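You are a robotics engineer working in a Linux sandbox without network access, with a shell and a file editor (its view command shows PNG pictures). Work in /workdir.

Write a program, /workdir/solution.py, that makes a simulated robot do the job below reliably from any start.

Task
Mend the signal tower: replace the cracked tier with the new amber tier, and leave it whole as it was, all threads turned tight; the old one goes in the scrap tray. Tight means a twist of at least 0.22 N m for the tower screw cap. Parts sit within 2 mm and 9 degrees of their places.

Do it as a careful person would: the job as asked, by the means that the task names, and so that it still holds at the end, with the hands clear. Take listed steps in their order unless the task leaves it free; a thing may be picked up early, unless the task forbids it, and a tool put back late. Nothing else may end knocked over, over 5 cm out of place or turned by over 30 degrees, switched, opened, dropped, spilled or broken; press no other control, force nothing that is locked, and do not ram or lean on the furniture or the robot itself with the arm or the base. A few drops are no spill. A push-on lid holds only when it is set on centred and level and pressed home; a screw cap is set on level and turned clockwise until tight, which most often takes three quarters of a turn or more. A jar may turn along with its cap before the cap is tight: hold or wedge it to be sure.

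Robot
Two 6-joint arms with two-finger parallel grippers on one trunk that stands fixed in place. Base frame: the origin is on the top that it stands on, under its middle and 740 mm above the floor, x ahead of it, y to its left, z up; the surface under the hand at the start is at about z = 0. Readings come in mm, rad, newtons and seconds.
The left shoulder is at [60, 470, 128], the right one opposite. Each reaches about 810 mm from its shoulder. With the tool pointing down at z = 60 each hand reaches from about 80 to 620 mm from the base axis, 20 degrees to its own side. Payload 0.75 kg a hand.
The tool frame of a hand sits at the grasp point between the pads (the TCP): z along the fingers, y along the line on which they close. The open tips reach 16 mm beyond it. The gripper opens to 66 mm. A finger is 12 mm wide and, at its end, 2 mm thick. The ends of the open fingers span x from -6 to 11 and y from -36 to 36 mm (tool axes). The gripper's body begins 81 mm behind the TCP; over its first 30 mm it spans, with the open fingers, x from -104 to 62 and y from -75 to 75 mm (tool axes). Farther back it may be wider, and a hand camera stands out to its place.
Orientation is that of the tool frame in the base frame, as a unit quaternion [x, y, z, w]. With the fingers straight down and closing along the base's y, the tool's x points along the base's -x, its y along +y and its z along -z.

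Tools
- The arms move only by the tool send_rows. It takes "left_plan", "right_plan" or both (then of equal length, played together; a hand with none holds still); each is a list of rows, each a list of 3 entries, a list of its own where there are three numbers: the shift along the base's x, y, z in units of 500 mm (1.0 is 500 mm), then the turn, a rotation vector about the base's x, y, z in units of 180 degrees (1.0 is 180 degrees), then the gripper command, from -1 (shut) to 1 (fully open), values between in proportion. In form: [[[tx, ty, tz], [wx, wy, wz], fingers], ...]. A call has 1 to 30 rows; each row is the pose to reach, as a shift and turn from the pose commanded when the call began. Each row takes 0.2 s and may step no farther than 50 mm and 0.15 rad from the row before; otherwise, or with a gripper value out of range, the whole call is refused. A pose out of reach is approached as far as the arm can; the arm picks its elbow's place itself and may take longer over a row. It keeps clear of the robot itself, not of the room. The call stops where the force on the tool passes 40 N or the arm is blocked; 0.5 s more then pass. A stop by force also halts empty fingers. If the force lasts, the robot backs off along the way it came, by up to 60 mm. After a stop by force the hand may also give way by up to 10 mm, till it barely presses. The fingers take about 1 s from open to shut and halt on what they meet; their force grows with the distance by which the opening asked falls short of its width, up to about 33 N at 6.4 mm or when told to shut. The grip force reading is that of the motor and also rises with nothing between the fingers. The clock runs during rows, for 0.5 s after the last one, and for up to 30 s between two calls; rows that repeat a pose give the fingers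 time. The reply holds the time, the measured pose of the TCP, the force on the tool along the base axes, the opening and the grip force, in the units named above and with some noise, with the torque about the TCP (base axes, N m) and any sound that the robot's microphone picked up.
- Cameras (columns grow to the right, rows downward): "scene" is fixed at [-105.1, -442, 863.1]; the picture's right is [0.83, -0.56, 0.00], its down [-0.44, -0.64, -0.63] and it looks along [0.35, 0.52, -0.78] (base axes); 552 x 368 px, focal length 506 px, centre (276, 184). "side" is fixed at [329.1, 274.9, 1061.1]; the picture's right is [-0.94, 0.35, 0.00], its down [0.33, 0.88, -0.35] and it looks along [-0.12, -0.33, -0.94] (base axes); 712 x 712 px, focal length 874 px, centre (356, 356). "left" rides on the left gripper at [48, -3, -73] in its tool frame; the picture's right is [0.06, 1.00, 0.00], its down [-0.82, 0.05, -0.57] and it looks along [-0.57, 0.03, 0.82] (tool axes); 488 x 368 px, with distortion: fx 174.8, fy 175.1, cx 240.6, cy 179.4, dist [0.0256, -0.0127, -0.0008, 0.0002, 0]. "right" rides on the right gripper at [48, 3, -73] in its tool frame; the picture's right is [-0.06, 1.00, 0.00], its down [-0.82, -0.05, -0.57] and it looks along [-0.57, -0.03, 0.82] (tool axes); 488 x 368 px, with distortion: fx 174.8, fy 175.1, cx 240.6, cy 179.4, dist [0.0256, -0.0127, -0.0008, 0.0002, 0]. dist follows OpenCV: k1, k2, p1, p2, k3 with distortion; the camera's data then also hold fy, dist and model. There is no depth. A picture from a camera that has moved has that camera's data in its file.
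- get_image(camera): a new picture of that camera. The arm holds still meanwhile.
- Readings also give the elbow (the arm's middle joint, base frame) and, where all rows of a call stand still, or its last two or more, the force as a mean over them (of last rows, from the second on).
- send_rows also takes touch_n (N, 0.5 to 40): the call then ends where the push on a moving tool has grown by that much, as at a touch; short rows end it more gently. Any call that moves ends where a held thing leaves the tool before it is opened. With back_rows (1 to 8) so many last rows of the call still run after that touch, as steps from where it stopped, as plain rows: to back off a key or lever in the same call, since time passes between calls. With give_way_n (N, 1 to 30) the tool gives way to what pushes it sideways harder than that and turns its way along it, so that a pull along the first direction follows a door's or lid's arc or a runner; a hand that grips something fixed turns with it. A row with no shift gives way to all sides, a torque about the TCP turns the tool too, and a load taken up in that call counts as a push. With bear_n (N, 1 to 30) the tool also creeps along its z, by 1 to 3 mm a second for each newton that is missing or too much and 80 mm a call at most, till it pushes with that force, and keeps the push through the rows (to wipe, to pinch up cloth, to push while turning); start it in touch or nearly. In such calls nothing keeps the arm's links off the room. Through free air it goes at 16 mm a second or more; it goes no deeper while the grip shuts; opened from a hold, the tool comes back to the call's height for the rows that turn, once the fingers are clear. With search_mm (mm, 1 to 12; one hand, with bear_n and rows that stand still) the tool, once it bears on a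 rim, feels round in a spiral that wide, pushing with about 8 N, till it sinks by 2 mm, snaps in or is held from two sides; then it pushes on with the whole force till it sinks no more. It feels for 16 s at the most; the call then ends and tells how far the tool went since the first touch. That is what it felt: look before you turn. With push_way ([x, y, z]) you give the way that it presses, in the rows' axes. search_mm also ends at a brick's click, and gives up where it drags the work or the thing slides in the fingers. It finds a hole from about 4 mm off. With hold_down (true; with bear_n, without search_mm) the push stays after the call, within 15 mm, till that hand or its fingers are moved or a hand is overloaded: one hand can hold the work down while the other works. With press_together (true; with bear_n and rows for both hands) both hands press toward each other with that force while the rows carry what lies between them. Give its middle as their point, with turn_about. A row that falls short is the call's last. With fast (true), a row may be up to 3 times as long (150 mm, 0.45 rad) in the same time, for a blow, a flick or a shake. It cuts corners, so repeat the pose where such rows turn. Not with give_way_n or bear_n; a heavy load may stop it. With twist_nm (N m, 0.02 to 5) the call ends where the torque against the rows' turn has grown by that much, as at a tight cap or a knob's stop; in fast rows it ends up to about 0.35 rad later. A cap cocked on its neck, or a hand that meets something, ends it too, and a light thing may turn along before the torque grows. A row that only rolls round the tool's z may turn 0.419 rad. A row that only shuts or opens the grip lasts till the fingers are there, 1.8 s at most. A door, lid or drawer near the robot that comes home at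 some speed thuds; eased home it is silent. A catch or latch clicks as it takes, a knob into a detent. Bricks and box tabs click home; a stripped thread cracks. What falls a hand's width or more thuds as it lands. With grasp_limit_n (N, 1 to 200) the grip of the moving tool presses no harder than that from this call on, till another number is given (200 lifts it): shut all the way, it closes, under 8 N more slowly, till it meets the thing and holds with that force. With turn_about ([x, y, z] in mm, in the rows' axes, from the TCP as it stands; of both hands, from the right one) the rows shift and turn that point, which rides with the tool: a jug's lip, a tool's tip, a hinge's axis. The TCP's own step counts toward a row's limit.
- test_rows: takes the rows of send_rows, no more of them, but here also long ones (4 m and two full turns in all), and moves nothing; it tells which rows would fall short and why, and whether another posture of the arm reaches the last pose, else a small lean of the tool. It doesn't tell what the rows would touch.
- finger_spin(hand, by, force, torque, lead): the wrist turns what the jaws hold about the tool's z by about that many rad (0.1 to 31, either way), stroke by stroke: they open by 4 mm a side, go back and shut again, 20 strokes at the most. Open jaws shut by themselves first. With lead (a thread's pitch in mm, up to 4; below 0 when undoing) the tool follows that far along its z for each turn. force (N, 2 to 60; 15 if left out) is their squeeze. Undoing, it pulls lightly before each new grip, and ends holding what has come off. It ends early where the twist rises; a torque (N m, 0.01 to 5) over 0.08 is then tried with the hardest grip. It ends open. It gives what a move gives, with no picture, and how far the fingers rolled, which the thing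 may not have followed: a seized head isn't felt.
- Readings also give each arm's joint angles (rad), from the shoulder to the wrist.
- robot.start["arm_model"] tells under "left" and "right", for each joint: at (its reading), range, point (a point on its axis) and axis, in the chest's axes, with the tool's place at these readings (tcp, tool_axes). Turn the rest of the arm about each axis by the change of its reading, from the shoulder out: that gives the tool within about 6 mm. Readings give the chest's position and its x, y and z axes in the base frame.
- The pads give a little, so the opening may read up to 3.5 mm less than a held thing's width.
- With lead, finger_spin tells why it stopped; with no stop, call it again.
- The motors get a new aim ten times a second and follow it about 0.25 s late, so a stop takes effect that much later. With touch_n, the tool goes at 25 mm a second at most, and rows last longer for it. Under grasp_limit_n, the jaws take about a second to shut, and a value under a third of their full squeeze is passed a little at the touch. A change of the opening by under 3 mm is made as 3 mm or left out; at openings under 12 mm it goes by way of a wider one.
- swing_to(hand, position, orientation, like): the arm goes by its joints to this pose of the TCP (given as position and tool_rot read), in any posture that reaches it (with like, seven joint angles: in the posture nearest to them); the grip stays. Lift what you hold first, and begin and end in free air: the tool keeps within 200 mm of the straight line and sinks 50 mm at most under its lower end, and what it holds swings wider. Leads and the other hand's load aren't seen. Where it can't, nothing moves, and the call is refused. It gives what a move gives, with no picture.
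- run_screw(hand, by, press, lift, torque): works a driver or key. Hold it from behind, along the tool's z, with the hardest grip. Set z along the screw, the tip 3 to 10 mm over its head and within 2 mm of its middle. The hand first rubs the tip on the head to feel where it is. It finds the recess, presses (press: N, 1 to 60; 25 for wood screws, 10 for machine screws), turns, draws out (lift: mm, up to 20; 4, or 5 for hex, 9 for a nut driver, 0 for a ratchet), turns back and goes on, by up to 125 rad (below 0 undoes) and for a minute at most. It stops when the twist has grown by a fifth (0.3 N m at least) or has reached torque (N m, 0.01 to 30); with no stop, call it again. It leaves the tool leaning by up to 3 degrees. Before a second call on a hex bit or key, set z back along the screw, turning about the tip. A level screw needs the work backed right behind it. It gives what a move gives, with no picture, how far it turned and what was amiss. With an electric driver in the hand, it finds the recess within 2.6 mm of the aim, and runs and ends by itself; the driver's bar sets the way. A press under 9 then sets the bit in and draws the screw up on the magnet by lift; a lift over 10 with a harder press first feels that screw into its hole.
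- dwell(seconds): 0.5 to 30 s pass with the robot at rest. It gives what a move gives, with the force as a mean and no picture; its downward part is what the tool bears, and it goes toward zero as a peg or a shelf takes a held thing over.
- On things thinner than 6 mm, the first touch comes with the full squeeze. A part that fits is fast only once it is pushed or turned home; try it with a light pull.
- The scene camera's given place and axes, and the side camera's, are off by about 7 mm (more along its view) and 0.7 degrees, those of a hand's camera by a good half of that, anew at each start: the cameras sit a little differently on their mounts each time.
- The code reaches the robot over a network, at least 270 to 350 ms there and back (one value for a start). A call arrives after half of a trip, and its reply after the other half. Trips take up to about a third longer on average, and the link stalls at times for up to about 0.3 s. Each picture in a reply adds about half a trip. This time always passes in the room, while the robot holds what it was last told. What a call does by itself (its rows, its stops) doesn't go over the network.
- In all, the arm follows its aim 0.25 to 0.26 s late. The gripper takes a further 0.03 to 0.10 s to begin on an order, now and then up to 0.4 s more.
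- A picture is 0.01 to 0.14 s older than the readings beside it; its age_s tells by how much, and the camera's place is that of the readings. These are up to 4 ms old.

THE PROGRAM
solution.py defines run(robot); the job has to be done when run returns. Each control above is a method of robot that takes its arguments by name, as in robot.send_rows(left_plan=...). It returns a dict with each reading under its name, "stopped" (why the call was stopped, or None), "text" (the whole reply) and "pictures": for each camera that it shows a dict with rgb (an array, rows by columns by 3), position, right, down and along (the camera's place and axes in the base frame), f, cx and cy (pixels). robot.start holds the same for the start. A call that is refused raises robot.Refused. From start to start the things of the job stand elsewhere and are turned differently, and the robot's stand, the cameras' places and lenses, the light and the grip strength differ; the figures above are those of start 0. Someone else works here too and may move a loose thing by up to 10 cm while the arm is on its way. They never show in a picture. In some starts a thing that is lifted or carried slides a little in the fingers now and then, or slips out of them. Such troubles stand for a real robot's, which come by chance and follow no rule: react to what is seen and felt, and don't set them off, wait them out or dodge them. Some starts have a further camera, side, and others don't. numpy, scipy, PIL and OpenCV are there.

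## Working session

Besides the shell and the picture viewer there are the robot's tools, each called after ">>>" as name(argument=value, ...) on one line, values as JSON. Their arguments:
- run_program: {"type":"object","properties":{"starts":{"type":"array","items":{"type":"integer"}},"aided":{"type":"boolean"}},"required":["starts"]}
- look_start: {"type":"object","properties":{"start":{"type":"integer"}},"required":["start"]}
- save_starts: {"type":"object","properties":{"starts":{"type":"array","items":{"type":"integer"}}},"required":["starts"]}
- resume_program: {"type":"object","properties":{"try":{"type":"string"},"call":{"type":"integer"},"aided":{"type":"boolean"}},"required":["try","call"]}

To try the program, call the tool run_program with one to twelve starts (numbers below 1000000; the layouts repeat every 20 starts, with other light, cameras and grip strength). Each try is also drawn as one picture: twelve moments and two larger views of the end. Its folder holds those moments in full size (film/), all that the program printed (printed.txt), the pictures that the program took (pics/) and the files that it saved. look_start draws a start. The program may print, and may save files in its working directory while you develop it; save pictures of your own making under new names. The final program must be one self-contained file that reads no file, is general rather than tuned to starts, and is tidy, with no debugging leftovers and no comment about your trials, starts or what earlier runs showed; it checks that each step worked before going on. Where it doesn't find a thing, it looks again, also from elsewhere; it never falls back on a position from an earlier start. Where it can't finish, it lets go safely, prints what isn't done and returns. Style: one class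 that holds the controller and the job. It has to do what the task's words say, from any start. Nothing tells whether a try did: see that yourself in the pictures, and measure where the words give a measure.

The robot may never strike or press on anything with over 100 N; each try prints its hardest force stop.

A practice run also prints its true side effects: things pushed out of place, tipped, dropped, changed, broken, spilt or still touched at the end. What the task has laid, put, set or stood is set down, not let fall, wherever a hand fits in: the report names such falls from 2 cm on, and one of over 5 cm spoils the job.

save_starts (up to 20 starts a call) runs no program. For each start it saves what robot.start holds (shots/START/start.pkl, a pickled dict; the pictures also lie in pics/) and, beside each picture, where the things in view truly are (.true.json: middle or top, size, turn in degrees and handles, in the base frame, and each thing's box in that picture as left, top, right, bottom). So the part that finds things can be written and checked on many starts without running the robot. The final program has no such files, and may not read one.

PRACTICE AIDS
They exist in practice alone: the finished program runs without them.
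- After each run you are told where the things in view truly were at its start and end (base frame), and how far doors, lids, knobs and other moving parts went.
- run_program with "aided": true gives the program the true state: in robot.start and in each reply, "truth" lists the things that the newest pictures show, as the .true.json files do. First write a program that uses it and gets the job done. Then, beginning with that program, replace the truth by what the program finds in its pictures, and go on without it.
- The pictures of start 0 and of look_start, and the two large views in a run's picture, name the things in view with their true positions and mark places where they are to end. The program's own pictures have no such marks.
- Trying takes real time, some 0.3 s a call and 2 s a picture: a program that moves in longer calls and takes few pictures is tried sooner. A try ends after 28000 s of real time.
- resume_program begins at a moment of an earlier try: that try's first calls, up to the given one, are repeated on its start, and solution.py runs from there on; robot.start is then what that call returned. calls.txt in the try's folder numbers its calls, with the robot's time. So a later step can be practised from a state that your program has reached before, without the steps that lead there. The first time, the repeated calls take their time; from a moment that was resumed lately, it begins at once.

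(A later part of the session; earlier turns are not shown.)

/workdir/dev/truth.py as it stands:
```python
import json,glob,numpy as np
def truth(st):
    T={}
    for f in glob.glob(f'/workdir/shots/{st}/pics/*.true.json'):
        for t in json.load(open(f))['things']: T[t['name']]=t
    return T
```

```bash
cd /workdir && cat dev/src/f_plan.py
```

```text
    # ------------------------------------------------------------------ surveying the table

    def set_up(self):
        """Find the tower, and calibrate both arms on it."""
        for arm in self.arms.values():
            self.park(arm)
        self.tower = self.find_tower([self.look(camera) for camera in [*self.fixed_cameras, *HANDS]])
        if self.tower is None:
            self.tower = self.find_tower(self.look_around())
        if self.tower is None:
            raise RuntimeError("the tower is not to be seen")
        for arm in self.arms.values():
            self.park(arm)
            self.sight_tower(self.look(arm.name), 70)
        for arm in self.arms.values():
            for slant, height in ((-40, 300), (40, 270), (0, 290), (-70, 290), (70, 290)):
                if len(arm.sightings) < 3:
                    yaw = bearing(self.tower[:3, 3] - arm.shoulder) + arm.side * slant * DEG
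                    self.travel(arm, pointing_down(self.tower[:3, 3] + circle(-100, height, yaw), yaw))
                    self.sight_tower(self.look(arm.name), 25 if arm.sightings else 50)
            if len(arm.sightings) < 2:
                raise RuntimeError(f"the {arm.name} camera cannot make out the tower")

    def look_around(self):
        """Views of the table from further places."""
        views = []
        for arm in self.arms.values():
            for x, y, yaw in ((330, 220, 140), (260, 100, 180), (150, 260, 30), (230, 330, -120)):
                self.travel(arm, pointing_down((x, arm.side * y, 330), -arm.side * yaw * DEG, 8 * DEG))
                views.append(self.look(arm.name))
        return views

    def survey(self, thorough=False):
        """With the hands aside, look with every camera; map the bare table and find the tray."""
        views = self.look_around() if thorough else []
        for arm in self.arms.values():
            if not arm.parked:
                self.park(arm)
        for camera in HANDS:
            views.append(self.look(camera))
            self.sight_tower(views[-1], 15)
        for camera, pose in self.fixed_cameras.items():
            view = self.look(camera)
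            if pose is not None or self.sight_tower(view, 35):
                views.append(view)
        self.bare = np.any([self.bare_table(view) for view in views], axis=0)
        self.views = views
        tray = self.find_tray(views)
        if tray is not None:
            self.tray = tray
        elif self.tray is None and thorough:
            raise RuntimeError("the scrap tray is not to be seen")
        elif self.tray is None:
            self.survey(thorough=True)

    def shows_on_rod(self, name):
        seat = self.seat(name)
        points = circle(12, seat + 8, YAWS[::4]) if name == "cap" else self.band(seat + 2)
        scores = [self.match(view, [(points, COLOUR[name], True)], self.tower[:3, 3]) for view in self.views]
        return np.sort(scores)[-2:].mean() > 0.4

    def search_table(self, name):
        """The likeliest place of a loose part in the survey's views, and its score."""
        scores = self.agreed_scores([self.match(view, self.part_pattern(name), GRID) for view in self.views])
        bare = np.float32(self.bare)
        scores *= 1 - cv2.blur(bare, (7, 7))
        scores *= self.distances(self.tower[:3, 3]) > 2 * RADIUS
        if name == "cap":
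            scores *= ramp(cv2.blur(bare, (33, 33)), 0.15, 0.5) * (self.distances(np.zeros(3)) > 65)
        for other, pose in self.poses.items():
            if other != name and other not in self.stack and COLOUR[other] == COLOUR[name]:
                scores *= self.distances(pose[:3, 3]) > 40
        for place in self.false_leads:
            scores *= 1 - 0.7 * (self.distances(place) < 25)
        if name in self.poses:
            scores *= 1 - 0.4 * ramp(self.distances(self.poses[name][:3, 3]), 20, 250)
        return self.peak(scores)

    def locate(self, name):
        """Tell whether a part is on the tower, in the tray or on the table, and note its pose."""
        for thorough in (False, True):
            if thorough or not self.views:
                self.survey(thorough)
            below = self.stack[:LEVEL[name]]
            vacant = len(below) == LEVEL[name] and self.stack[len(below):] in ([], [name])
            if vacant and self.shows_on_rod(name):
                self.stack, self.poses[name] = below + [name], self.seat_pose(name)
                return "tower"
            if vacant:
                self.stack = below
            place, score = self.search_table(name)
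            if score > 0.2:
                in_tray = self.beyond_tray(place) < -10
                yaw = bearing(self.poses[name][:3, 0]) if name in self.poses else 0
                self.poses[name] = upright(place + in_tray * TRAY_FLOOR * UP, yaw)
                return "tray" if in_tray else "table"
        raise RuntimeError(f"the {name} part is not to be seen")

    def seat_pose(self, name):
        return self.tower @ frame(self.seat(name) * UP)

    # ------------------------------------------------------------------ planning

    @staticmethod
    def signed_distance(taken):
        outside, inside = (cv2.distanceTransform(np.uint8(cells), cv2.DIST_L2, 5) for cells in (~taken, taken))
        return CELL * np.minimum(outside - inside, 100)

    def map_room(self, name):
        """For each cell, the distance to the low things, to the tall ones and to anything at all.

        A wide patch that is not bare is taken for a slope that rises away from the robot, as the
        leaflet does, and is mapped for every 10 mm of height.
        """
        def wider_than(width, cells):
            disc = cv2.getStructuringElement(cv2.MORPH_ELLIPSE, (width // CELL | 1,) * 2)
            return cv2.morphologyEx(np.uint8(cells), cv2.MORPH_OPEN, disc) > 0

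        labels = cv2.connectedComponents(np.uint8(~wider_than(20, ~self.bare)), connectivity=4)[1]
        taken = labels != 1 + np.argmax(np.bincount(labels.ravel(), minlength=2)[1:])
        known = ((self.beyond_tray(GRID) < 25) | (self.distances(self.tower[:3, 3]) < 80)
                 | (self.distances(self.poses[name][:3, 3]) < 55) | (self.distances(np.zeros(3)) < 70))
        low = wider_than(28, taken & ~known)
        wide, tall = np.uint8(wider_than(100, low) | wider_than(180, ~wider_than(100, ~low))), []
        for z in range(0, 280, 10):
            shifted = [cv2.warpAffine(wide, np.array([[1, 0, dy], [0, 1, dx]]), wide.shape[::-1])
                       for dx, dy, _ in circle(0.7 * z / CELL, 0, [-0.35, 0, 0.35])]
            tall.append(self.signed_distance(np.any(shifted, axis=0) & (wide > 0)))
        return SimpleNamespace(low=self.signed_distance(low), tall=np.array(tall),
                               free=self.signed_distance(taken | known))

    def clearance(self, room, tools, at_tower):
        """The least distance between the hand, at each tool pose, and what stands around."""
        points = HAND_POINTS @ np.swapaxes(tools[..., :3, :3], -1, -2) + tools[..., None, :3, 3]
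        x, y, z = np.moveaxis(points, -1, 0)
        cells = np.clip(np.round((points - GRID[0, 0])[..., :2] / CELL).astype(int), 0, np.array(GRID.shape[:2]) - 1)
        cells = cells[..., 0], cells[..., 1]
        layers = np.clip(z // 10, 0, len(room.tall) - 1).astype(int)
        gaps = [np.maximum(room.low[cells] + 12, z - 50), room.tall[(layers, *cells)] + 12,
                np.maximum(np.abs(self.beyond_tray(points)), z - TRAY[2]),
                np.maximum(np.hypot(x, y) - 48, z - 100), np.hypot(x + 0.3 * np.maximum(z - 90, 0), y) - 30]
        if not at_tower:
            off_axis = np.hypot(x - self.tower[0, 3], y - self.tower[1, 3])
            gaps += [np.maximum(off_axis - RADIUS, z - self.stack_top()), np.maximum(off_axis - 4, z - ROD_TOP)]
        return np.min(gaps, axis=(0, -1))

    @staticmethod
    def viewpoints(tools):
        """For grasps, the poses above and a little behind them from which the part is measured."""
        poses = tools.copy()
        poses[..., :3, 3] += 58 * UP + 25 * np.cross(UP, unit(tools[..., :3, 1] * [1, 1, 0]))
        return poses

    def effort(self, arm, room, name, tools, at_tower):
        """How awkward it is for an arm to take or leave a part at each tool pose; infinite if impossible."""
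        lifted = tools.copy()
        lifted[..., 2, 3] += ROD_TOP + 6 - self.seat(name) if at_tower else 15
        stretch, heading = self.stretch(arm, lifted), np.abs(self.heading(arm, tools))
        lean = np.arccos(np.clip(-tools[..., 2, 2], -1, 1))
        room_left = np.minimum(*(self.clearance(room, poses, at_tower) for poses in (tools, self.viewpoints(tools))))
        cost = (6 * ramp(stretch, 0.93, 0.99) ** 2 + 100 * np.maximum(stretch - MAX_STRETCH, 0)
                + 12 * ramp(-room_left, -32, -5) ** 2 + ramp(heading, 60 * DEG, MAX_HEADING) ** 2
                + (lean / (26 * DEG)) ** 2)
        limit = (1.02 if name == "cap" else MAX_STRETCH) if at_tower else EASY_STRETCH
        possible = ((0.42 < stretch) & (stretch < limit) & (heading < MAX_HEADING) & (room_left > 5)
                    & (lean * np.cos(heading) > -12 * DEG) & (arm.side * tools[..., 1, 3] > -140))
        return np.where(possible, cost, np.inf)

    def spots(self, room):
        """Free places on the table to stand a part on, with what speaks against each."""
        places, free = GRID[::5, ::5].reshape(-1, 3), room.free[::5, ::5].ravel()
        away = np.linalg.norm(places - self.tower[:3, 3], axis=1)
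        cost = 4 * ramp(-free, -90, -45) ** 2 + (away / 200) ** 2 + 2 * ramp(-places[:, 0], -100, 0)
        best = np.argsort(np.where(free > 42, cost, np.inf))[:min(160, np.sum(free > 42))]
        if not len(best):
            raise RuntimeError("there is no free place on the table")
        return places[best], cost[best]

    @staticmethod
    def grasps(name, places, turned=0.0):
        """Tool poses on a part at each place, for all yaws and leans."""
        leans = LEANS[:1] if name == "cap" else LEANS
        tools = np.array([[pointing_down(GRASP_HEIGHT[name] * UP, yaw + turned, lean) for lean in leans] for yaw in YAWS])
        tools = np.tile(tools, np.shape(places)[:-1] + (1, 1, 1, 1))
        tools[..., :3, 3] += np.asarray(places)[..., None, None, :]
        return tools

    def plan(self, name, target):
        """The next leg of a part's way: the arm, its grasp and the part's goal.

        A part that one grasp cannot bring to its target is first stood on the table, turned as suits.
        """
        arms, room, source = list(self.arms.values()), self.map_room(name), self.poses[name]

        def efforts(tools, at_tower):
            return np.array([self.effort(arm, room, name, tools, at_tower) for arm in arms])

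        end = moved(self.tray, TRAY_FLOOR * UP) if target == "tray" else self.seat_pose(name)
        twist = bearing(end[:3, 0]) - bearing(source[:3, 0])
        tools = self.grasps(name, source[:3, 3])
        takes = efforts(tools, name in self.stack)
        leaves = efforts(self.grasps(name, end[:3, 3], twist), target != "tray")
        if name == "cap" or target == "tray":
            chosen, leaves = np.argmin(leaves, 1), np.broadcast_to(leaves.min(1, keepdims=True), leaves.shape)
        else:
            chosen = None
        places, drawbacks = self.spots(room)
        stops = efforts(self.grasps(name, places), False)
        stops = np.stack([np.roll(stops, -steps, 2) for steps in range(len(YAWS))]).transpose(2, 0, 1, 3, 4)
        detours = (stops + takes).min((2, 3, 4)) + (stops + leaves).min((2, 3, 4)) + drawbacks[:, None]
        if target != "table" and (takes + leaves).min() < detours.min() + 5:
            side, yaw, lean = np.unravel_index(np.argmin(takes + leaves), takes.shape)
            goal = end if chosen is None else moved(end, 0, (YAWS[chosen[side, lean]] - YAWS[yaw]) * UP)
        elif np.isfinite(detours.min()):
            spot, steps = np.unravel_index(np.argmin(detours), detours.shape)
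            side, yaw, lean = np.unravel_index(np.argmin(stops[spot, steps] + takes), takes.shape)
            goal, target = upright(places[spot], bearing(source[:3, 0]) + YAWS[steps]), "table"
        else:
            raise RuntimeError(f"no arm can bring the {name} part where it belongs")
        return SimpleNamespace(arm=arms[side], grasp=np.linalg.inv(source) @ tools[yaw, lean], goal=goal, target=target)

    def handy_spot(self, arm):
        """A pose on the table where the arm can stand the part that it holds."""
        room = self.map_room(arm.held)
        places, drawbacks = self.spots(room)
        goals = np.array([[upright(place, yaw) for yaw in YAWS] for place in places])
        costs = self.effort(arm, room, arm.held, goals @ np.linalg.inv(arm.grip), False) + drawbacks[:, None]
        if not np.isfinite(costs.min()):
            raise RuntimeError(f"there is no place in reach for the {arm.held} part")
        return goals[np.unravel_index(np.argmin(costs), costs.shape)]
```

```bash
cd /workdir && cat dev/src/g_job.py; cat dev/build.sh
```

```text
    # ------------------------------------------------------------------ taking and leaving parts

    def inspect(self, arm, name, grasp):
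        """Measure a standing part from close by, and note its pose."""
        self.travel_near(arm, self.viewpoints(self.poses[name] @ grasp))
        view = self.look(arm.name)
        if name in self.stack:
            self.sight_tower(view, 10)
            guess, spread = self.seat_pose(name), [1, 1, 5, 0.4 * DEG, 0.4 * DEG, 1e-4]
            shifts = np.arange(-3, 14)[:, None] * UP
        else:
            guess, spread = self.poses[name], [15, 15, 2.5, 0.7 * DEG, 0.7 * DEG, 1e-4]
            shifts = np.mgrid[-18:19:1.5, -18:19:1.5, -4:5:4].reshape(3, -1).T
        fit = self.register(view, self.part_outline(name), guess, spread, shifts)
        key = 0 if name == "cap" else self.key_yaw(view, fit.pose)
        if fit.quality < 0.45 or key is None:
            self.false_leads.append(guess[:3, 3])
            raise RuntimeError(f"the {name} part is not where it was")
        self.poses[name] = upright(fit.pose[:3, 3], bearing(fit.pose[:3, 0]) + key)

    def travel_near(self, arm, goal):
        """Go to a pose, directly where the hand is over the same part already."""
        miss = gap(goal, self.tool(arm))
        if np.linalg.norm(miss[:2]) > 45 or np.linalg.norm(miss[3:]) > 20 * DEG:
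            return self.travel(arm, goal)
        if miss[2] > 10:
            self.move(arm, at_height(self.tool(arm), goal[2, 3]))
        self.move(arm, goal)

    def close_on(self, arm, name, tool):
        self.settle(arm, tool)
        self.grip(arm, -1)
        if not 48 < self.reading(arm, "grip_width") < 57:
            raise RuntimeError(f"the fingers did not close on the {name} part")

    def take(self, arm, name, grasp):
        """Grip a measured part and lift it clear."""
        pose = self.poses[name]
        tool = pose @ grasp
        self.move(arm, moved(tool, (HEIGHT[name] + 30 - GRASP_HEIGHT[name]) * UP))
        self.move(arm, tool, 10)
        self.close_on(arm, name, tool)
        arm.grip = np.linalg.inv(self.tool(arm)) @ pose
        on_rod = name in self.stack
        if on_rod and name == "cap":
            self.unscrew(arm, pose)
        arm.held = name
        if on_rod:
            self.stack.remove(name)
            self.move(arm, self.holding(arm, at_height(self.tool(arm) @ arm.grip, ROD_TOP + 6)), 8, free=False)
        self.rise(arm)

    @staticmethod
    def holding(arm, pose):
        """The tool pose that has the held part at pose."""
        return pose @ np.linalg.inv(arm.grip)

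    def let_go(self, arm, name):
        self.poses[name] = upright((self.tool(arm) @ arm.grip)[:3, 3], bearing((self.tool(arm) @ arm.grip)[:3, 0]))
        arm.held = None
        self.grip(arm, 1)

    def stand(self, arm, goal):
        """Lower the held part till it stands at goal, and let go."""
        self.travel_near(arm, self.holding(arm, moved(goal, 45 * UP)))
        self.look(arm.name)
        self.move(arm, self.holding(arm, moved(goal, 9 * UP)), 10)
        arm.drag = self.push(arm)
        self.feel(arm, self.holding(arm, moved(goal, -8 * UP)))
        self.let_go(arm, arm.held)
        self.rise(arm)

    def put_on_table(self, arm, goal):
        for _ in range(4):
            self.travel(arm, at_height(self.holding(arm, goal), 160))
            view = self.look(arm.name)
            footprint = self.distances(goal[:3, 3]) < RADIUS + 12
            seen = footprint & (self.sample(view.open, self.project(view, GRID)) > 0.99)
            if np.sum(self.bare_table(view) & seen) >= 0.6 * seen.sum():
                break
            self.bare &= ~footprint
            goal = self.handy_spot(arm)
        self.stand(arm, goal)

    def put_in_tray(self, arm, goal):
        for _ in range(4):
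            goal = frame(self.tray[:3, 3] + TRAY_FLOOR * UP, goal[:3, :3])
            yaw = bearing(self.holding(arm, goal)[:3, 1]) - np.pi / 2
            self.travel(arm, self.aloft(arm, self.viewpoints(pointing_down(goal[:3, 3] + TRAVEL_HEIGHT * UP, yaw))))
            tray = self.find_tray([self.look(arm.name)])
            if tray is None:
                self.survey()
                continue
            self.tray = tray
            if np.linalg.norm(tray[:2, 3] - goal[:2, 3]) < 25:
                return self.stand(arm, frame(tray[:3, 3] + TRAY_FLOOR * UP, goal[:3, :3]))
        raise RuntimeError("the scrap tray is not where it was")

    def foot(self, arm):
        """The height of the held part's foot."""
        return (self.tool(arm) @ arm.grip)[2, 3]

    def sight_both(self, arm):
        """Measure the held part and the tower in one picture."""
        view = self.look(arm.name)
        if not view.grip_seen:
            raise RuntimeError(f"the {arm.held} part sits badly in the fingers")
        self.sight_tower(view, 10)

    def thread_on_rod(self, arm, goal):
        """Bring the held part's hole over the rod and onto it."""
        def tool_for(foot):
            return self.holding(arm, frame(self.tower[:3, 3] + foot * UP, goal[:3, :3]))

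        self.travel(arm, tool_for(ROD_TOP + 26))
        self.sight_both(arm)
        self.move(arm, tool_for(ROD_TOP + 10), 10)
        arm.drag = self.push(arm)
        self.sight_both(arm)
        self.settle(arm, tool_for(ROD_TOP + 5))
        entered = ROD_TOP - (3 if arm.held == "cap" else 8)
        for search in (False, True):
            if search:
                down = (-self.read_pose(arm)[:3, :3] @ self.tool(arm)[2, :3]).tolist()
                self.send(arm, [arm.command] * 3, bear_n=8, search_mm=5, push_way=down)
                arm.command = self.read_pose(arm)
            if self.foot(arm) < entered or self.feel(arm, tool_for(ROD_TOP - 12)) > 2:
                self.sight_both(arm)
            if self.foot(arm) < entered:
                return
        raise RuntimeError(f"the {arm.held} part did not find the rod")

    def put_on_tower(self, arm, goal):
        """Put the held part on the rod and home, and check that it sits."""
        name = arm.held
        self.thread_on_rod(arm, goal)
        if name == "cap":
            self.screw_tight(arm)
        else:
            seat = frame(self.seat_pose(name)[:3, 3], goal[:3, :3])
            self.move(arm, self.holding(arm, moved(seat, 12 * UP)), 6, free=False)
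            arm.drag = min(self.push(arm), arm.drag + 4)
            self.feel(arm, self.holding(arm, moved(seat, -8 * UP)))
        self.let_go(arm, name)
        self.stack.append(name)
        self.inspect(arm, name, np.linalg.inv(arm.grip))
        miss = gap(self.poses[name], self.seat_pose(name))
        if abs(miss[2]) > 2.5 or (name != "cap" and abs(miss[5]) > 4 * DEG):
            raise RuntimeError(f"the {name} part does not sit home")

    # ------------------------------------------------------------------ the cap's thread

    def regrip_cap(self, arm, heading, foot):
        """Open, roll to a heading and grip the cap anew, in its middle."""
        self.grip(arm, 1)
        self.roll(arm, heading - self.heading(arm, self.tool(arm)))
        cap = upright(self.tower[:3, 3] + foot * UP, 0)
        yaw = bearing(self.tool(arm)[:3, 1]) - np.pi / 2
        self.close_on(arm, "cap", pointing_down(cap[:3, 3] + GRASP_HEIGHT["cap"] * UP, yaw))
        arm.grip = np.linalg.inv(self.tool(arm)) @ cap

    def unscrew(self, arm, pose):
        """Turn the cap anticlockwise, stroke by stroke, till a light pull lifts it."""
        foot = pose[2, 3]
        for _ in range(9):
            angle = MAX_HEADING - self.heading(arm, self.tool(arm))
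            gain = THREAD_PITCH * angle / (2 * np.pi)
            self.roll(arm, angle, -gain)
            foot = min(foot + gain, self.seat("cap") + 3)
            if self.feel(arm, moved(self.tool(arm), 8 * UP)) < 4:
                return
            self.regrip_cap(arm, -MAX_HEADING, foot)
        raise RuntimeError("the cap does not come off")

    def twist(self, arm):
        """The torque that resists a clockwise turn."""
        return self.reading(arm, "wrist_torque")[2]

    def screw_tight(self, arm):
        """Turn the cap clockwise till it is snug, then on in small steps till it is tight."""
        arm.held, foot, running = None, self.seat("cap") + 3, []
        angle = min(120 * DEG, self.heading(arm, self.tool(arm)) + MAX_HEADING)
        for _ in range(9):
            stopped = self.roll(arm, -angle, THREAD_PITCH * angle / (2 * np.pi), twist_nm=0.15)
            if stopped:
                break
            running.append(self.twist(arm))
            foot = max(foot - THREAD_PITCH * angle / (2 * np.pi), self.seat("cap"))
            self.regrip_cap(arm, MAX_HEADING, foot)
            angle = 2 * MAX_HEADING
        else:
            raise RuntimeError("the cap does not take the thread")
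        self.regrip_cap(arm, 60 * DEG, self.seat("cap"))
        friction = np.clip(min(running, default=0.07), 0.03, 0.15)
        for _ in range(30):
            self.roll(arm, -3 * DEG)
            if self.twist(arm) - friction > TIGHT:
                return
        raise RuntimeError("the cap does not get tight")

    # ------------------------------------------------------------------ the job

    def carry_once(self, name, target):
        """Take a part and make one leg of its way. Tells where it was left."""
        for _ in range(3):
            plan, before = self.plan(name, target), self.poses[name]
            self.inspect(plan.arm, name, plan.grasp)
            change = gap(self.poses[name], before)
            if np.linalg.norm(change[:3]) < 12 and abs(change[5]) < 8 * DEG:
                break
        else:
            raise RuntimeError(f"the {name} part keeps moving")
        self.take(plan.arm, name, plan.grasp)
        put = {"table": self.put_on_table, "tray": self.put_in_tray, "tower": self.put_on_tower}[plan.target]
        put(plan.arm, plan.goal)
        return plan.target

    def bring(self, name, target):
        """Bring a part to the table, the tray or the tower, trying again after each mishap."""
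        trouble, self.false_leads = None, []
        for _ in range(8):
            try:
                if self.locate(name) == target and target != "tower":
                    return
                if self.carry_once(name, target) == "tower":
                    return
            except (RuntimeError, self.robot.Refused) as error:
                trouble = error
                print(f"Trying again: {error}.")
                self.free_hands()
        raise RuntimeError(trouble or f"the {name} part does not get to the {target}")

    def free_hands(self):
        """Stand down whatever is held, open the hands and lift them."""
        self.views = []
        for arm in self.arms.values():
            for action in (self.unload, self.withdraw):
                try:
                    action(arm)
                except (RuntimeError, self.robot.Refused) as error:
                    print(f"While freeing the {arm.name} hand: {error}.")

    def unload(self, arm):
        if arm.held:
            self.put_on_table(arm, self.handy_spot(arm))

    def withdraw(self, arm):
        if not arm.parked:
            arm.held = None
            self.grip(arm, 1)
            self.park(arm)

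    def mend(self):
        steps = [("cap", "table", "unscrew the cap"), ("red", "table", "lift off the red tier"),
                 ("cracked", "tray", "lay the cracked tier in the scrap tray"),
                 ("amber", "tower", "fit the new amber tier"), ("red", "tower", "put the red tier back"),
                 ("cap", "tower", "screw the cap on tight")]
        try:
            self.set_up()
            self.locate("amber")
            while steps:
                self.bring(*steps[0][:2])
                steps.pop(0)
        except (RuntimeError, self.robot.Refused) as error:
            print(f"Stopped: {error}. Not done: {'; '.join(step[2] for step in steps)}.")
        self.free_hands()
        if not steps:
            print("The tower is mended, its cap is tight and the cracked tier is in the scrap tray.")


def run(robot):
    TowerMender(robot).mend()
cd /workdir
cat dev/src/[a-g]_*.py > solution.py
if [ "$1" != final ]; then echo "NOSIDE = ${1:-0}" >> solution.py; cat dev/harness.py >> solution.py; fi
python3 -m py_compile solution.py && wc -l solution.py
```

```bash
cd /workdir && cat dev/harness.py; cat dev/off.py; cat dev/sub.py; cat dev/brief.sh; cat dev/c4.py
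```

```text
# ---- development harness
import pickle, time as _time, traceback, functools
np.set_printoptions(precision=1, suppress=True, linewidth=220)
_OUT = open('out.txt', 'w'); _D = {'depth': 0, 'n': 0, 'truth': {}, 'fit': 0}; _REC = []
def L(*a): print('  ' * _D['depth'] + ' '.join(str(x) for x in a), file=_OUT, flush=True)
class _Proxy:
    def __init__(s, robot):
        s.r = robot; s.Refused = robot.Refused; s.start = dict(robot.start); s.start['pictures'] = dict(s.start['pictures'])
        if NOSIDE: s.start['pictures'].pop('side', None)
        for t in robot.start.get('truth') or []: _D['truth'][t['name']] = t
    def __getattr__(s, k):
        f = getattr(s.r, k)
        def call(**kw):
            _D['n'] += 1
            r = f(**kw)
            for t in r.get('truth') or []: _D['truth'][t['name']] = t
            _D['t'] = r.get('time', _D.get('t'))
            _REC.append((k, kw, {a: b for a, b in r.items()}))
            opts = {a: b for a, b in kw.items() if a in ('twist_nm', 'search_mm', 'touch_n', 'bear_n')}
            if r.get('stopped') or opts: L('#', _D['n'], k, opts, 'STOP' if r.get('stopped') else '', r.get('stopped'), '|', ' '.join(l for l in r['text'].split('\n') if not l.startswith(('left_', 'right_', 'chest', 'time')))[:300])
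            else:
                extra = [l for l in r['text'].split('\n') if 'sound' in l.lower() or 'heard' in l.lower()]
                if extra: L('#', _D['n'], 'SOUND', extra)
            return r
        return call
_N = {'cap': 'tower screw cap', 'red': 'red tier', 'cracked': 'cracked tier', 'amber': 'amber tier', 'green': 'green tier'}
def _tr(name):
    t = _D['truth'].get(_N[name])
    return '' if t is None else f"TRUE {t['centre'][:2]} z{t['foot_top_z'][0]} key{(t['yaw'] - 90 + 180) % 360 - 180:.0f} tilt{t['tilt']}"
def _p(P): return f"{P[:3, 3]} yaw{np.degrees(bearing(P[:3, 0])):.1f} tilt{np.degrees(np.arccos(min(1, abs(P[2, 2])))):.1f}"
def _st(m, arm):
    T = m.tool(arm)
    return f"{arm.name[0]} {T[:3, 3]} h{np.degrees(m.heading(arm, T)):.0f} l{np.degrees(np.arccos(min(1, -T[2, 2]))):.1f} s{m.stretch(arm, T):.3f} F{m.reading(arm, 'contact_force')} Tz{m.reading(arm, 'wrist_torque')[2]:.2f} w{m.reading(arm, 'grip_width'):.1f}"
def _wrap(name, after=None, nest=True):
    f = getattr(TowerMender, name)
    def g(m, *a, **kw):
        words = ' '.join(x if isinstance(x, str) else x.name for x in a if isinstance(x, str) or hasattr(x, 'shoulder'))
        if nest: L(f"> {name} {words} #{_D['n']} t{_D.get('t') or 0:.0f}"); _D['depth'] += 1
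        try: r = f(m, *a, **kw)
        except Exception as e:
            if nest: L('EXC', repr(e))
            raise
        finally: _D['depth'] -= nest
        if after: L(' ' if nest else '', name, after(m, r, *a, **kw))
        return r
    setattr(TowerMender, name, g)
def _draw(m, v, pose, outline, txt):
    e = outline(carry(np.linalg.inv(pose), v.pose[:3, 3])); u = m.project(v, carry(pose, e[:, :3])); size = 300
    c = (u.min(0) + u.max(0)) / 2; h = max(np.ptp(u, axis=0)) / 2 + 8; k = size / (2 * h)
    A = np.array([[k, 0, -k * (c[0] - h)], [0, k, -k * (c[1] - h)]])
    im = cv2.warpAffine(np.clip(255 * (v.image[..., ::-1] / 255) ** .75, 0, 255).astype(np.uint8), A, (size, size), flags=cv2.INTER_CUBIC)
    for p, o in zip(u, m.sample(v.open, u)): cv2.circle(im, tuple(((A @ np.r_[p, 1]) * 8).astype(int).tolist()), 8, (255, 255, 0) if o > .99 else (255, 0, 255), -1, cv2.LINE_AA, 3)
    cv2.putText(im, txt, (3, size - 6), 0, .45, (0, 255, 255), 1, cv2.LINE_AA)
    cv2.imwrite(f"fit{_D['fit']:03d}.jpg", im); _D['fit'] += 1
def _reg(m, r, view, outline, guess, *a, **kw):
    _draw(m, view, r.pose, outline, f"{_D['fit']} #{_D['n']} {view.camera} q{r.quality:.2f}")
    d = gap(r.pose, guess)
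    return f"f{_D['fit'] - 1} {view.camera} {getattr(outline, '__name__', '')[:5]} q{r.quality:.2f} d{d[:3]} {np.degrees(d[3:])}"
def _miss(m, r, arm, goal, *a, **kw):
    d = gap(goal, m.tool(arm)); return f"#{_D['n']} {_st(m, arm)} miss{d[:3]}{np.degrees(d[3:])}" + (f" left {r:.1f} drag {arm.drag:.1f}" if r is not None else '')
for _n in ('set_up', 'survey', 'bring', 'take', 'stand', 'put_on_table', 'put_in_tray', 'put_on_tower', 'thread_on_rod', 'unscrew', 'screw_tight', 'free_hands'): _wrap(_n)
_wrap('inspect', lambda m, r, arm, name, *a: f"{_p(m.poses[name])} {_tr(name)} tower {m.tower[:2, 3]}")
_wrap('register', _reg, False)
for _n in ('move', 'settle', 'feel'): _wrap(_n, _miss, False)
_wrap('roll', lambda m, r, arm, angle, *a, **kw: f"#{_D['n']} {np.degrees(angle):.0f} {_st(m, arm)}", False)
_wrap('grip', lambda m, r, arm, f: f"#{_D['n']} {f} {_st(m, arm)}", False)
_wrap('locate', lambda m, r, name: f"{name} {r} {_p(m.poses[name])} {_tr(name)}", False)
_wrap('search_table', lambda m, r, name: f"{name} {r[0]} {r[1]:.2f}", False)
_wrap('find_tray', lambda m, r, v: 'None' if r is None else _p(r), False)
_wrap('key_yaw', lambda m, r, *a: 'None' if r is None else f"{np.degrees(wrap(r)):.1f}", False)
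_wrap('check_held', lambda m, r, arm, view: f"{view.grip_seen} grip {arm.grip[:3, 3]} -> {_p(m.tool(arm) @ arm.grip)} {_tr(arm.held)}", False)
_wrap('plan', lambda m, r, name, t: f"{name} {r.arm.name} -> {r.target} {_p(r.goal)} from {_p(m.poses[name] @ r.grasp)}", False)
def run(robot):
    t0 = _time.process_time()
    try: TowerMender(_Proxy(robot)).mend()
    except Exception: traceback.print_exc(file=_OUT); print(traceback.format_exc()[-600:])
    print(f"calls {_D['n']} t {_D.get('t')} cpu {_time.process_time() - t0:.0f}")
    pickle.dump((robot.start, _REC), open('log.pkl', 'wb'))
import pickle,sys,glob,types,cv2,numpy as np,importlib
sys.path.insert(0,'/workdir'); sys.path.insert(0,'/workdir/dev')
np.set_printoptions(precision=2,suppress=True,linewidth=200)
from truth import truth
def load(parts):
    m=types.ModuleType('sol'); exec(compile(''.join(open(f).read() for f in parts),'sol','exec'),m.__dict__); return m
S=load(sorted(f for f in glob.glob('/workdir/dev/src/[a-x]_*.py')))
def collected(st):
    o=pickle.load(open(sorted(glob.glob(f'/workdir/runs/0[12]*_start{st}/log.pkl'))[0],'rb'))
    T=truth(st%20)
    for p in o['pics']:
        for t in p[3]: T[t['name']]=t
    return o,T
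def u8(im): return np.clip(im[...,::-1],0,255).astype(np.uint8)
def sheet(ims,cols,out='/workdir/dev/a.png'):
    ims=list(ims)
    while len(ims)%cols: ims.append(ims[0]*0)
    cv2.imwrite(out,np.vstack([np.hstack(ims[r:r+cols]) for r in range(0,len(ims),cols)]))
def drawfit(m,v,pose,outline,size=300,txt=''):
    e=outline(S.carry(np.linalg.inv(pose),v.pose[:3,3])); u=m.project(v,S.carry(pose,e[:,:3]))
    c=(u.min(0)+u.max(0))/2; h=max(np.ptp(u,axis=0))/2+8; k=size/(2*h)
    A=np.array([[k,0,-k*(c[0]-h)],[0,k,-k*(c[1]-h)]]); im=cv2.warpAffine(u8(255*(v.image/255)**.75),A,(size,size),flags=cv2.INTER_CUBIC)
    op=m.sample(v.open,u)
    for p,o in zip(u,op): cv2.circle(im,tuple(((A@np.r_[p,1])*8).astype(int).tolist()),8,(255,255,0) if o>.99 else (255,0,255),-1,cv2.LINE_AA,3)
    cv2.putText(im,txt,(3,size-6),0,.45,(0,255,255),1,cv2.LINE_AA)
    return im
def surveys():
    C=pickle.load(open('/workdir/dev/survey.pkl','rb'))
    for st,(V,tower,T,c) in C.items():
        m=S.TowerMender(types.SimpleNamespace(start=pickle.load(open(f'/workdir/shots/{st%20}/start.pkl','rb')))); m.tower=tower
        V=[types.SimpleNamespace(**{**vars(v),'image':v.image.astype(np.float32),'open':v.open.astype(np.float32),'maps':{}}) for v in V]
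        yield st,m,V,T,tower[:3,3]-c
class Replay:
    class Refused(Exception): pass
    def __init__(s,run):
        s.start,s.rec=pickle.load(open(glob.glob(f'/workdir/runs/{run}*/log.pkl')[0],'rb')); s.i=0; s.truth={}
        if 'NOSIDE = 1' in open(glob.glob(f'/workdir/runs/{run}*/')[0]+'solution.py').read(): s.start['pictures'].pop('side',None)
    def __getattr__(s,k):
        def call(**kw):
            n,_,r=s.rec[s.i]; s.i+=1
            assert n==k,(s.i,n,k)
            for t in r.get('truth') or []: s.truth[t['name']]=t
            return r
        return call
def run_module(run):
    src=open(glob.glob(f'/workdir/runs/{run}*/')[0]+'solution.py').read().split('# ---- development harness')[0]
    m=types.ModuleType('old'); exec(compile(src,'old','exec'),m.__dict__); return m
NAME={'cap':'tower screw cap','red':'red tier','cracked':'cracked tier','amber':'amber tier','green':'green tier'}
def part_views(run):
    """replay a run with its own program, and cache the views of part fits"""
    import os,copy
    f=glob.glob(f'/workdir/runs/{run}*/')[0]+'parts.pkl'
    if not os.path.exists(f):
        O=run_module(run); R=Replay(run); m=O.TowerMender(R); out=[]; cur={}
        po=O.TowerMender.part_outline; rg=O.TowerMender.register
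        def part_outline(s,name,*a): cur['n']=name; return po(s,name,*a)
        def register(s,view,outline,guess,spread,shifts=None,*a):
            r=rg(s,view,outline,guess,spread,shifts,*a); name=cur.pop('n',None)
            if name:
                arm=s.arms[view.camera]; v=copy.copy(view); v.image=view.image.astype(np.float16); v.open=view.open.astype(np.uint8); v.maps={}
                out.append(dict(name=name,view=v,guess=guess,spread=spread,shifts=shifts,pose=r.pose,quality=r.quality,held=arm.held,rod=name in s.stack,tool=s.tool(arm),tower=s.tower,truth=R.truth.get(NAME[name]),call=R.i))
            return r
        O.TowerMender.part_outline=part_outline; O.TowerMender.register=register
        try: m.mend()
        except (AssertionError,IndexError) as e: print('replay ended',e)
        pickle.dump(out,open(f,'wb'))
    out=pickle.load(open(f,'rb'))
    for o in out: o['view'].image=o['view'].image.astype(np.float32); o['view'].open=o['view'].open.astype(np.float32)
    return out
def blank_mender(): return S.TowerMender(types.SimpleNamespace(start=pickle.load(open('/workdir/shots/0/start.pkl','rb'))))
def tower_views(run):
    import os,copy
    f=glob.glob(f'/workdir/runs/{run}*/')[0]+'towers.pkl'
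    if not os.path.exists(f):
        O=run_module(run); R=Replay(run); m=O.TowerMender(R); out=[]; rg=O.TowerMender.register
        def register(s,view,outline,guess,spread,shifts=None,*a):
            r=rg(s,view,outline,guess,spread,shifts,*a)
            if outline.__name__=='tower_outline' and view.camera in S.HANDS:
                arm=s.arms[view.camera]; v=copy.copy(view); v.image=view.image.astype(np.float16); v.open=view.open.astype(np.uint8); v.maps={}
                out.append(dict(view=v,guess=guess,shifts=shifts,pose=r.pose,quality=r.quality,held=arm.held,stack=list(s.stack),tool=s.tool(arm),call=R.i))
            return r
        O.TowerMender.register=register
        try: m.mend()
        except (AssertionError,IndexError) as e: print('replay ended',e)
        pickle.dump(out,open(f,'wb'))
    out=pickle.load(open(f,'rb'))
    for o in out: o['view'].image=o['view'].image.astype(np.float32); o['view'].open=o['view'].open.astype(np.float32)
    return out
def sub(p,*pairs):
    p='/workdir/dev/src/'+p if '/' not in p else p
    s=open(p).read()
    for a,b in pairs:
        assert s.count(a)==1,(p,a,s.count(a))
        s=s.replace(a,b)
    open(p,'w').write(s)
def between(p,a,b,new):
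    p='/workdir/dev/src/'+p if '/' not in p else p
    s=open(p).read(); i=s.index(a); j=s.index(b,i+1) if b else len(s)
    open(p,'w').write(s[:i]+new+s[j:])
# brief.sh run [from-pattern]
f=$(ls -d /workdir/runs/$1*)/out.txt
awk -v p="$2" 'p==""||$0~p{on=1} on' $f | grep -v -E '^ +(move|key_yaw|find_tray|search_table) |> survey|> (take|stand|put_on_tower)' | sed -E 's/^ +//; s/\[ +/[/g; s/ +\]/]/g; s/ +/ /g; s/register/reg/; s/<lamb|outli/part/' | cut -c1-${3:-170}
from off import *
import time
ims=[]; noside=len(sys.argv)>1
for st in range(100,120):
    t0=time.time()
    o,T=collected(st); m=S.TowerMender(types.SimpleNamespace(start=o['start']))
    c=np.array(T['red tier']['centre'])*[1,1,0]
    pics=[p for p in o['pics'] if not(noside and p[0]=='side')]; n=len(pics)-4
    def look(p): m.state=p[1]; return m.look(p[0],p[2])
    V=[look(p) for p in pics[:n]]; V.sort(key=lambda v:v.camera in S.HANDS)
    m.tower=m.find_tower(V); e0=np.degrees(S.wrap(S.bearing(m.tower[:3,0])-np.pi))
    ok=[m.sight_tower(v,70) for v in V if v.camera in S.HANDS]
    ok+=[m.sight_tower(look(p),25) for p in pics[n:]]
    V=[look(p) for p in pics[:n]]; ok+=[m.sight_tower(v,30) for v in V]
    m.bare=np.any([m.bare_table(v) for v in V],0); m.views=V; m.tray=m.find_tray(V); off=m.tower[:3,3]-c
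    txt=f"{st} y{e0:.0f} {'' if all(ok) else ok} tray {(m.tray[:3,3]-T['scrap tray']['centre']-off)[:2].round()} {np.degrees(S.bearing(m.tray[:3,0])):.0f} rod {[int(m.shows_on_rod(k)) for k in ('cap','red','cracked')]} {m.locate('amber')} "
    m.poses['amber']=S.upright(m.poses['amber'][:3,3],np.radians(T['amber tier']['yaw']-90))
    def show(name,target):
        global txt
        try: p=m.plan(name,target)
        except RuntimeError as e: txt+=f' | {name} FAIL'; return
        t=m.poses[name]@p.grasp; g=p.goal@p.grasp
        txt+=f" | {name[:3]} {p.arm.name[0]} h{np.degrees(m.heading(p.arm,t)):.0f}>{np.degrees(m.heading(p.arm,g)):.0f} l{np.degrees(np.arccos(-t[2,2])):.0f}"+(f" {p.goal[:2,3].astype(int).tolist()}" if p.target=='table' else '')
        if name in m.stack: m.stack.remove(name)
        else: m.bare|=m.distances(m.poses[name][:3,3])<45
        m.poses[name]=p.goal
        if p.target=='table': m.bare&=m.distances(p.goal[:3,3])>38
        if p.target!=target: show(name,target)
        elif target=='tower': m.stack.append(name)
    for name,target in (('cap','table'),('red','table'),('cracked','tray'),('amber','tower'),('red','tower'),('cap','tower')):
        if name in m.stack: m.poses[name]=m.seat_pose(name)
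        if name=='amber':
            r=m.map_room(name); im=np.dstack([(r.low>0)*200,(r.free>0)*200,(r.tall[0]>0)*(r.low>0)*200+(r.tall<=0).sum(0)*9]).astype(np.uint8)[::-1,::-1]; ims.append(im)
        show(name,target)
    print(txt,'%.0fs'%(time.time()-t0))
sheet(ims,5)
```

```bash
cd /workdir && cat dev/r1.py; grep -h -E "STOP|search_mm" runs/024_*/out.txt | cut -c1-420 | sed -E 's/^ +//' | awk '{k=$4 $5 $6 $7 $8 $9 $10; if (c[k]++<2) print}' | head -20; grep -n "STOP" runs/024_start31/out.txt | cut -c1-100
```

```text
from off import *
run,a,b=sys.argv[1],int(sys.argv[2]),int(sys.argv[3])
O=run_module(run); R=Replay(run); m=O.TowerMender(R)
snd=O.TowerMender.send
def send(s,arm,poses,**o):
    j0=s.joints(arm); r=snd(s,arm,poses,**o)
    if a<=R.i<=b:
        print(R.i,s.tool(arm)[:3,3].round(1),'made',np.degrees(s.joints(arm)-j0),'lag',np.degrees(s.lag(arm)),'rise',np.degrees(arm.lag_rising)[:3],'fall',np.degrees(arm.lag_falling)[:3],s.reading(arm,'contact_force').round())
    if R.i>=b: sys.exit()
    return r
O.TowerMender.send=send; m.mend()
# 84 send_rows {} STOP stopped in row 17 (right hand): the held thing left the tool; the commanded pose is now the measured one | right joints allow a turn about the tool's z of: [4.014, -1.92] heard: thud stopped in row 17 (right hand): the held thing left the tool; the commanded pose is now the measured one
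# 297 send_rows {} STOP stopped in row 5 (right hand): the held thing left the tool; the commanded pose is now the measured one | right joints allow a turn about the tool's z of: [2.618, -3.491] stopped in row 5 (right hand): the held thing left the tool; the commanded pose is now the measured one
# 79 send_rows {} STOP stopped in row 6 (left hand): the held thing left the tool; the commanded pose is now the measured one | left joints allow a turn about the tool's z of: [5.236, -0.873] heard: thud stopped in row 6 (left hand): the held thing left the tool; the commanded pose is now the measured one
# 261 send_rows {'bear_n': 8, 'search_mm': 5}  None | left joints allow a turn about the tool's z of: [2.094, -3.84] the left tool went since the first touch: [-8.1, -1.5, -1.9]
# 304 send_rows {'bear_n': 8, 'search_mm': 5}  None | left joints allow a turn about the tool's z of: [2.094, -3.84] the left tool went since the first touch: [-7.5, -5.1, -4.2]
# 338 send_rows {} STOP stopped in row 7 (left hand): the held thing left the tool; the commanded pose is now the measured one | left joints allow a turn about the tool's z of: [2.094, -3.84] stopped in row 7 (left hand): the held thing left the tool; the commanded pose is now the measured one
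# 186 send_rows {} STOP stopped in row 7 (right hand): the held thing left the tool; the commanded pose is now the measured one | right joints allow a turn about the tool's z of: [1.571, -4.363] stopped in row 7 (right hand): the held thing left the tool; the commanded pose is now the measured one
# 359 send_rows {'twist_nm': 0.15} STOP stopped in row 9 (right hand): the torque grew by the amount asked; the commanded pose is now the measured one | right joints allow a turn about the tool's z of: [4.538, -1.396] stopped in row 9 (right hand): the torque grew by the amount asked; the commanded pose is now the measured one
# 353 send_rows {'bear_n': 8, 'search_mm': 5} STOP stopped in row 3 (right hand): it sank and bears again, or is held from two sides; the commanded pose is now the measured one | right joints allow a turn about the tool's z of: [2.094, -4.014] the right tool went since the first touch: [-0.1, -3.7, -6.3] stopped in row 3 (right hand): it sank and bears again, or is held from two sides; the commanded pose is now
# 368 send_rows {'twist_nm': 0.15} STOP stopped in row 14 (right hand): the held thing left the tool; the commanded pose is now the measured one | right joints allow a turn about the tool's z of: [3.84, -2.094] stopped in row 14 (right hand): the held thing left the tool; the commanded pose is now the measured one
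# 495 send_rows {'twist_nm': 0.15} STOP stopped in row 8 (right hand): the torque grew by the amount asked; the commanded pose is now the measured one | right joints allow a turn about the tool's z of: [4.538, -1.396] stopped in row 8 (right hand): the torque grew by the amount asked; the commanded pose is now the measured one
# 393 send_rows {'twist_nm': 0.15} STOP stopped in row 11 (right hand): the torque grew by the amount asked; the commanded pose is now the measured one | right joints allow a turn about the tool's z of: [4.363, -1.745] stopped in row 11 (right hand): the torque grew by the amount asked; the commanded pose is now the measured one
# 404 send_rows {'twist_nm': 0.15} STOP stopped in row 11 (right hand): the torque grew by the amount asked; the commanded pose is now the measured one | right joints allow a turn about the tool's z of: [4.189, -1.745] stopped in row 11 (right hand): the torque grew by the amount asked; the commanded pose is now the measured one
# 327 send_rows {'twist_nm': 0.15} STOP stopped in row 8 (left hand): the torque grew by the amount asked; the commanded pose is now the measured one | left joints allow a turn about the tool's z of: [4.712, -1.396] stopped in row 8 (left hand): the torque grew by the amount asked; the commanded pose is now the measured one
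# 558 send_rows {'twist_nm': 0.15} STOP stopped in row 14 (left hand): the torque grew by the amount asked; the commanded pose is now the measured one | left joints allow a turn about the tool's z of: [3.84, -2.094] stopped in row 14 (left hand): the torque grew by the amount asked; the commanded pose is now the measured one
# 100 send_rows {} STOP stopped in row 9 (right hand): the held thing left the tool; the commanded pose is now the measured one | right joints allow a turn about the tool's z of: [2.094, -4.014] stopped in row 9 (right hand): the held thing left the tool; the commanded pose is now the measured one
# 348 send_rows {'twist_nm': 0.15} STOP stopped in row 12 (right hand): the torque grew by the amount asked; the commanded pose is now the measured one | right joints allow a turn about the tool's z of: [4.189, -1.92] stopped in row 12 (right hand): the torque grew by the amount asked; the commanded pose is now the measured one
# 139 send_rows {} STOP stopped in row 11 (left hand): the held thing left the tool; the commanded pose is now the measured one | left joints allow a turn about the tool's z of: [1.92, -4.014] stopped in row 11 (left hand): the held thing left the tool; the commanded pose is now the measured one
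# 384 send_rows {'twist_nm': 0.15} STOP stopped in row 10 (left hand): the torque grew by the amount asked; the commanded pose is now the measured one | left joints allow a turn about the tool's z of: [4.363, -1.571] stopped in row 10 (left hand): the torque grew by the amount asked; the commanded pose is now the measured one
# 473 send_rows {'twist_nm': 0.15} STOP stopped in row 12 (right hand): the torque grew by the amount asked; the commanded pose is now the measured one | right joints allow a turn about the tool's z of: [4.014, -1.92] stopped in row 12 (right hand): the torque grew by the amount asked; the commanded pose is now the measured one
412:      # 393 send_rows {'twist_nm': 0.15} STOP stopped in row 11 (right hand): the torque grew by
```

```bash
cd /workdir/dev && python3 r1.py 024_start31 390 404 2>&1 | cut -c1-230; sed -n 408,440p ../runs/024_start31/out.txt | cut -c1-200
```

```text
Trying again: the scrap tray is not where it was.
390 [168.6 -47.  190.9] made [   0.05    0.12   -0.26   -0.13   -0.2  -299.54] lag [-0.13  0.57  0.34 -0.07 -0.14  0.68] rise [-0.16 -0.02 -0.07] fall [0.16 2.31 1.18] [1. 0. 2.]
391 [167.1 -50.5 191.1] made [ 0.34 -0.52  0.73 -0.54  0.15  0.37] lag [-0.1   2.41 -0.21 -0.03  0.01 -0.15] rise [-0.16 -0.02 -0.07] fall [0.16 2.31 1.18] [ 3. 12.  4.]
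392 [167.6 -50.9 190.9] made [-0.06  0.01  0.02 -0.07  0.05 -0.1 ] lag [-0.15  2.42 -0.19 -0.1   0.06 -0.25] rise [-0.14 -0.02 -0.11] fall [0.16 2.34 1.18] [ 4. 13.  3.]
393 [167.7 -50.9 190.6] made [ 0.07 -0.3   0.48 -0.16 -0.54 76.3 ] lag [0. 0. 0. 0. 0. 0.] rise [-0.14 -0.02 -0.11] fall [0.16 2.34 1.18] [-1. -0. -0.]
394 [167.5 -50.9 190.7] made [-0.04 -0.04  0.06  0.14 -0.06 -1.1 ] lag [-0.04 -0.04  0.06  0.14 -0.06 -1.1 ] rise [-0.14 -0.02 -0.11] fall [0.16 2.34 1.18] [ 0.  1. -0.]
395 [167.9 -50.5 190.7] made [ 0.12  0.04 -0.05 -0.34 -0.08 13.79] lag [ 0.08 -0.01  0.01 -0.21 -0.15 -0.85] rise [-0.14 -0.02 -0.11] fall [0.16 2.34 1.18] [2. 2. 2.]
396 [166.8 -49.6 198.2] made [ 0.17 -0.02 -1.42 -0.01  1.31 -0.53] lag [ 0.17 -0.34  0.21 -0.56  0.26 -0.52] rise [-0.14 -0.02 -0.11] fall [0.16 2.34 1.18] [ -1. -10.  -5.]
397 [165.2 -49.1 193.6] made [-0.03 -0.02  0.91  0.57 -0.97  0.09] lag [ 0.44  1.07 -0.57 -0.41  0.26 -0.47] rise [-0.14 -0.17 -0.11] fall [0.16 2.34 0.93] [ 2. 10.  3.]
398 [165.7 -50.2 193.4] made [-0.07 -0.02  0.06 -0.08  0.2   0.08] lag [ 0.46 -0.52  0.4  -0.27 -0.38 -0.5 ] rise [-0.14 -0.17 -0.25] fall [0.23 2.34 0.93] [-1. -3. -2.]
399 [165.8 -50.3 193.5] made [-0.02 -0.02  0.01  0.    0.01 -0.02] lag [ 0.48 -0.64  0.34 -0.19 -0.03 -0.66] rise [-0.14 -0.32 -0.25] fall [0.3  2.34 0.93] [-2. -7. -3.]
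400 [167.  -50.4 192.9] made [-0.16  0.12 -0.07  0.02  0.05 -0.06] lag [ 0.39 -0.65  0.27 -0.17  0.01 -0.85] rise [-0.14 -0.47 -0.25] fall [0.38 2.34 0.93] [-2. -7. -2.]
401 [166.9 -50.  190.8] made [ 0.08  0.02  0.38 -0.14 -0.49  0.13] lag [ 0.2   0.93 -0.24 -0.32 -0.03 -0.82] rise [-0.14 -0.53 -0.25] fall [0.38 2.34 0.93] [ 2. 11.  3.]
402 [166.7 -51.1 191.3] made [-0.04  0.01 -0.13  0.05  0.45 -0.06] lag [ 0.08  0.92  0.21 -0.14 -0.04 -1.06] rise [-0.14 -0.53 -0.25] fall [0.38 2.34 0.93] [-1. -4. -5.]
403 [167.8 -51.1 192.5] made [-0.03 -0.01 -0.19 -0.25  0.13  0.23] lag [ 0.05  0.91  0.02 -0.38  0.09 -0.83] rise [-0.14 -0.53 -0.25] fall [0.38 2.34 0.93] [ 0.  2. -0.]
404 [167.8 -51.1 192.5] made [-0.04  0.04 -0.07  0.08  0.08  1.81] lag [ 0.02  0.95 -0.05 -0.31  0.17 -2.03] rise [-0.14 -0.53 -0.25] fall [0.38 2.34 0.93] [ 2.  5. -0.]
       grip #388 1 r [168.3 -48.8 190.5] h-151 l0.5 s0.838 F[-0.6 -2.9 -1.4] Tz0.02 w66.0
       roll #390 301 r [168.6 -47.  190.9] h149 l0.5 s0.840 F[1.3 0.5 1.5] Tz-0.02 w66.0
       settle #391 r [167.1 -50.5 191.1] h149 l0.1 s0.836 F[ 2.9 12.5  3.9] Tz0.01 w66.0 miss[ 0.1 -0.1  0.1][0.  0.1 0. ]
       grip #392 -1 r [167.6 -50.9 190.9] h149 l0.2 s0.836 F[ 4.2 13.   2.8] Tz0.03 w52.5
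      # 393 send_rows {'twist_nm': 0.15} STOP stopped in row 11 (right hand): the torque grew by the amount asked; the commanded pose is now the measured one | right joints allow a turn about the tool
       roll #393 -300 r [167.7 -50.9 190.6] h72 l0.5 s0.834 F[-0.7 -0.1 -0.2] Tz-0.28 w52.5
       grip #394 1 r [167.5 -50.9 190.7] h74 l0.4 s0.833 F[ 0.1  0.8 -0.2] Tz0.00 w65.5
       roll #395 -14 r [167.9 -50.5 190.7] h60 l0.7 s0.834 F[1.5 1.9 1.9] Tz-0.01 w65.5
       settle #402 r [166.7 -51.1 191.3] h60 l0.2 s0.835 F[-1.2 -4.  -5.3] Tz-0.01 w65.5 miss[ 0.4  0.5 -0.3][-0.1  0.1 -0.3]
       grip #403 -1 r [167.8 -51.1 192.5] h60 l0.4 s0.836 F[ 0.1  1.8 -0.1] Tz-0.06 w52.0
       roll #404 -3 r [167.8 -51.1 192.5] h58 l0.3 s0.836 F[ 2.3  4.8 -0.2] Tz0.28 w52.0
       roll #405 -3 r [167.8 -51.1 192.4] h55 l0.4 s0.836 F[ 1.4  2.1 -0.1] Tz0.35 w52.0
     grip #406 1 r [167.6 -51.1 192.4] h54 l0.4 s0.836 F[ 0.5 -1.6 -3.1] Tz0.05 w66.0
    > inspect right cap #406 t756
       move #407 r [168.2 -48.4 252.7] h55 l0.7 s0.894 F[ -1.9 -11.8  -6.7] Tz-0.01 w66.0 miss[-0.6 -2.7 -2.3][-0.4  0.1 -0.7]
       move #408 r [183.4 -69.  260.7] h59 l1.1 s0.879 F[ 2.2 11.9  6.2] Tz-0.02 w66.0 miss[  0.9  -1.  -10.3][-0.8  0.3 -0.9]
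       register f77 right tower q0.81 d[ 0.3  1.  -0.1] [0.1 0.2 0.2]
       register f78 right outli q0.88 d[ 0.3 -0.3  0.8] [-0.  0.  0.]
      inspect [167.6 -50.5 168.8] yaw179.5 tilt0.0 TRUE [170.0, -50.0] z168.0 key73 tilt0 tower [167.4 -50.2]
> free_hands  #409 t759
   grip #410 1 r [182.8 -69.  260.9] h59 l1.1 s0.879 F[ 2.6 12.9  5. ] Tz-0.10 w66.0
   move #411 r [ 226.9 -341.6  341.5] h86 l22.7 s0.723 F[-0.3  2.1 -5. ] Tz-0.12 w66.0 miss[  3.1   1.6 -11.5][-1.1  2.   0. ]
```

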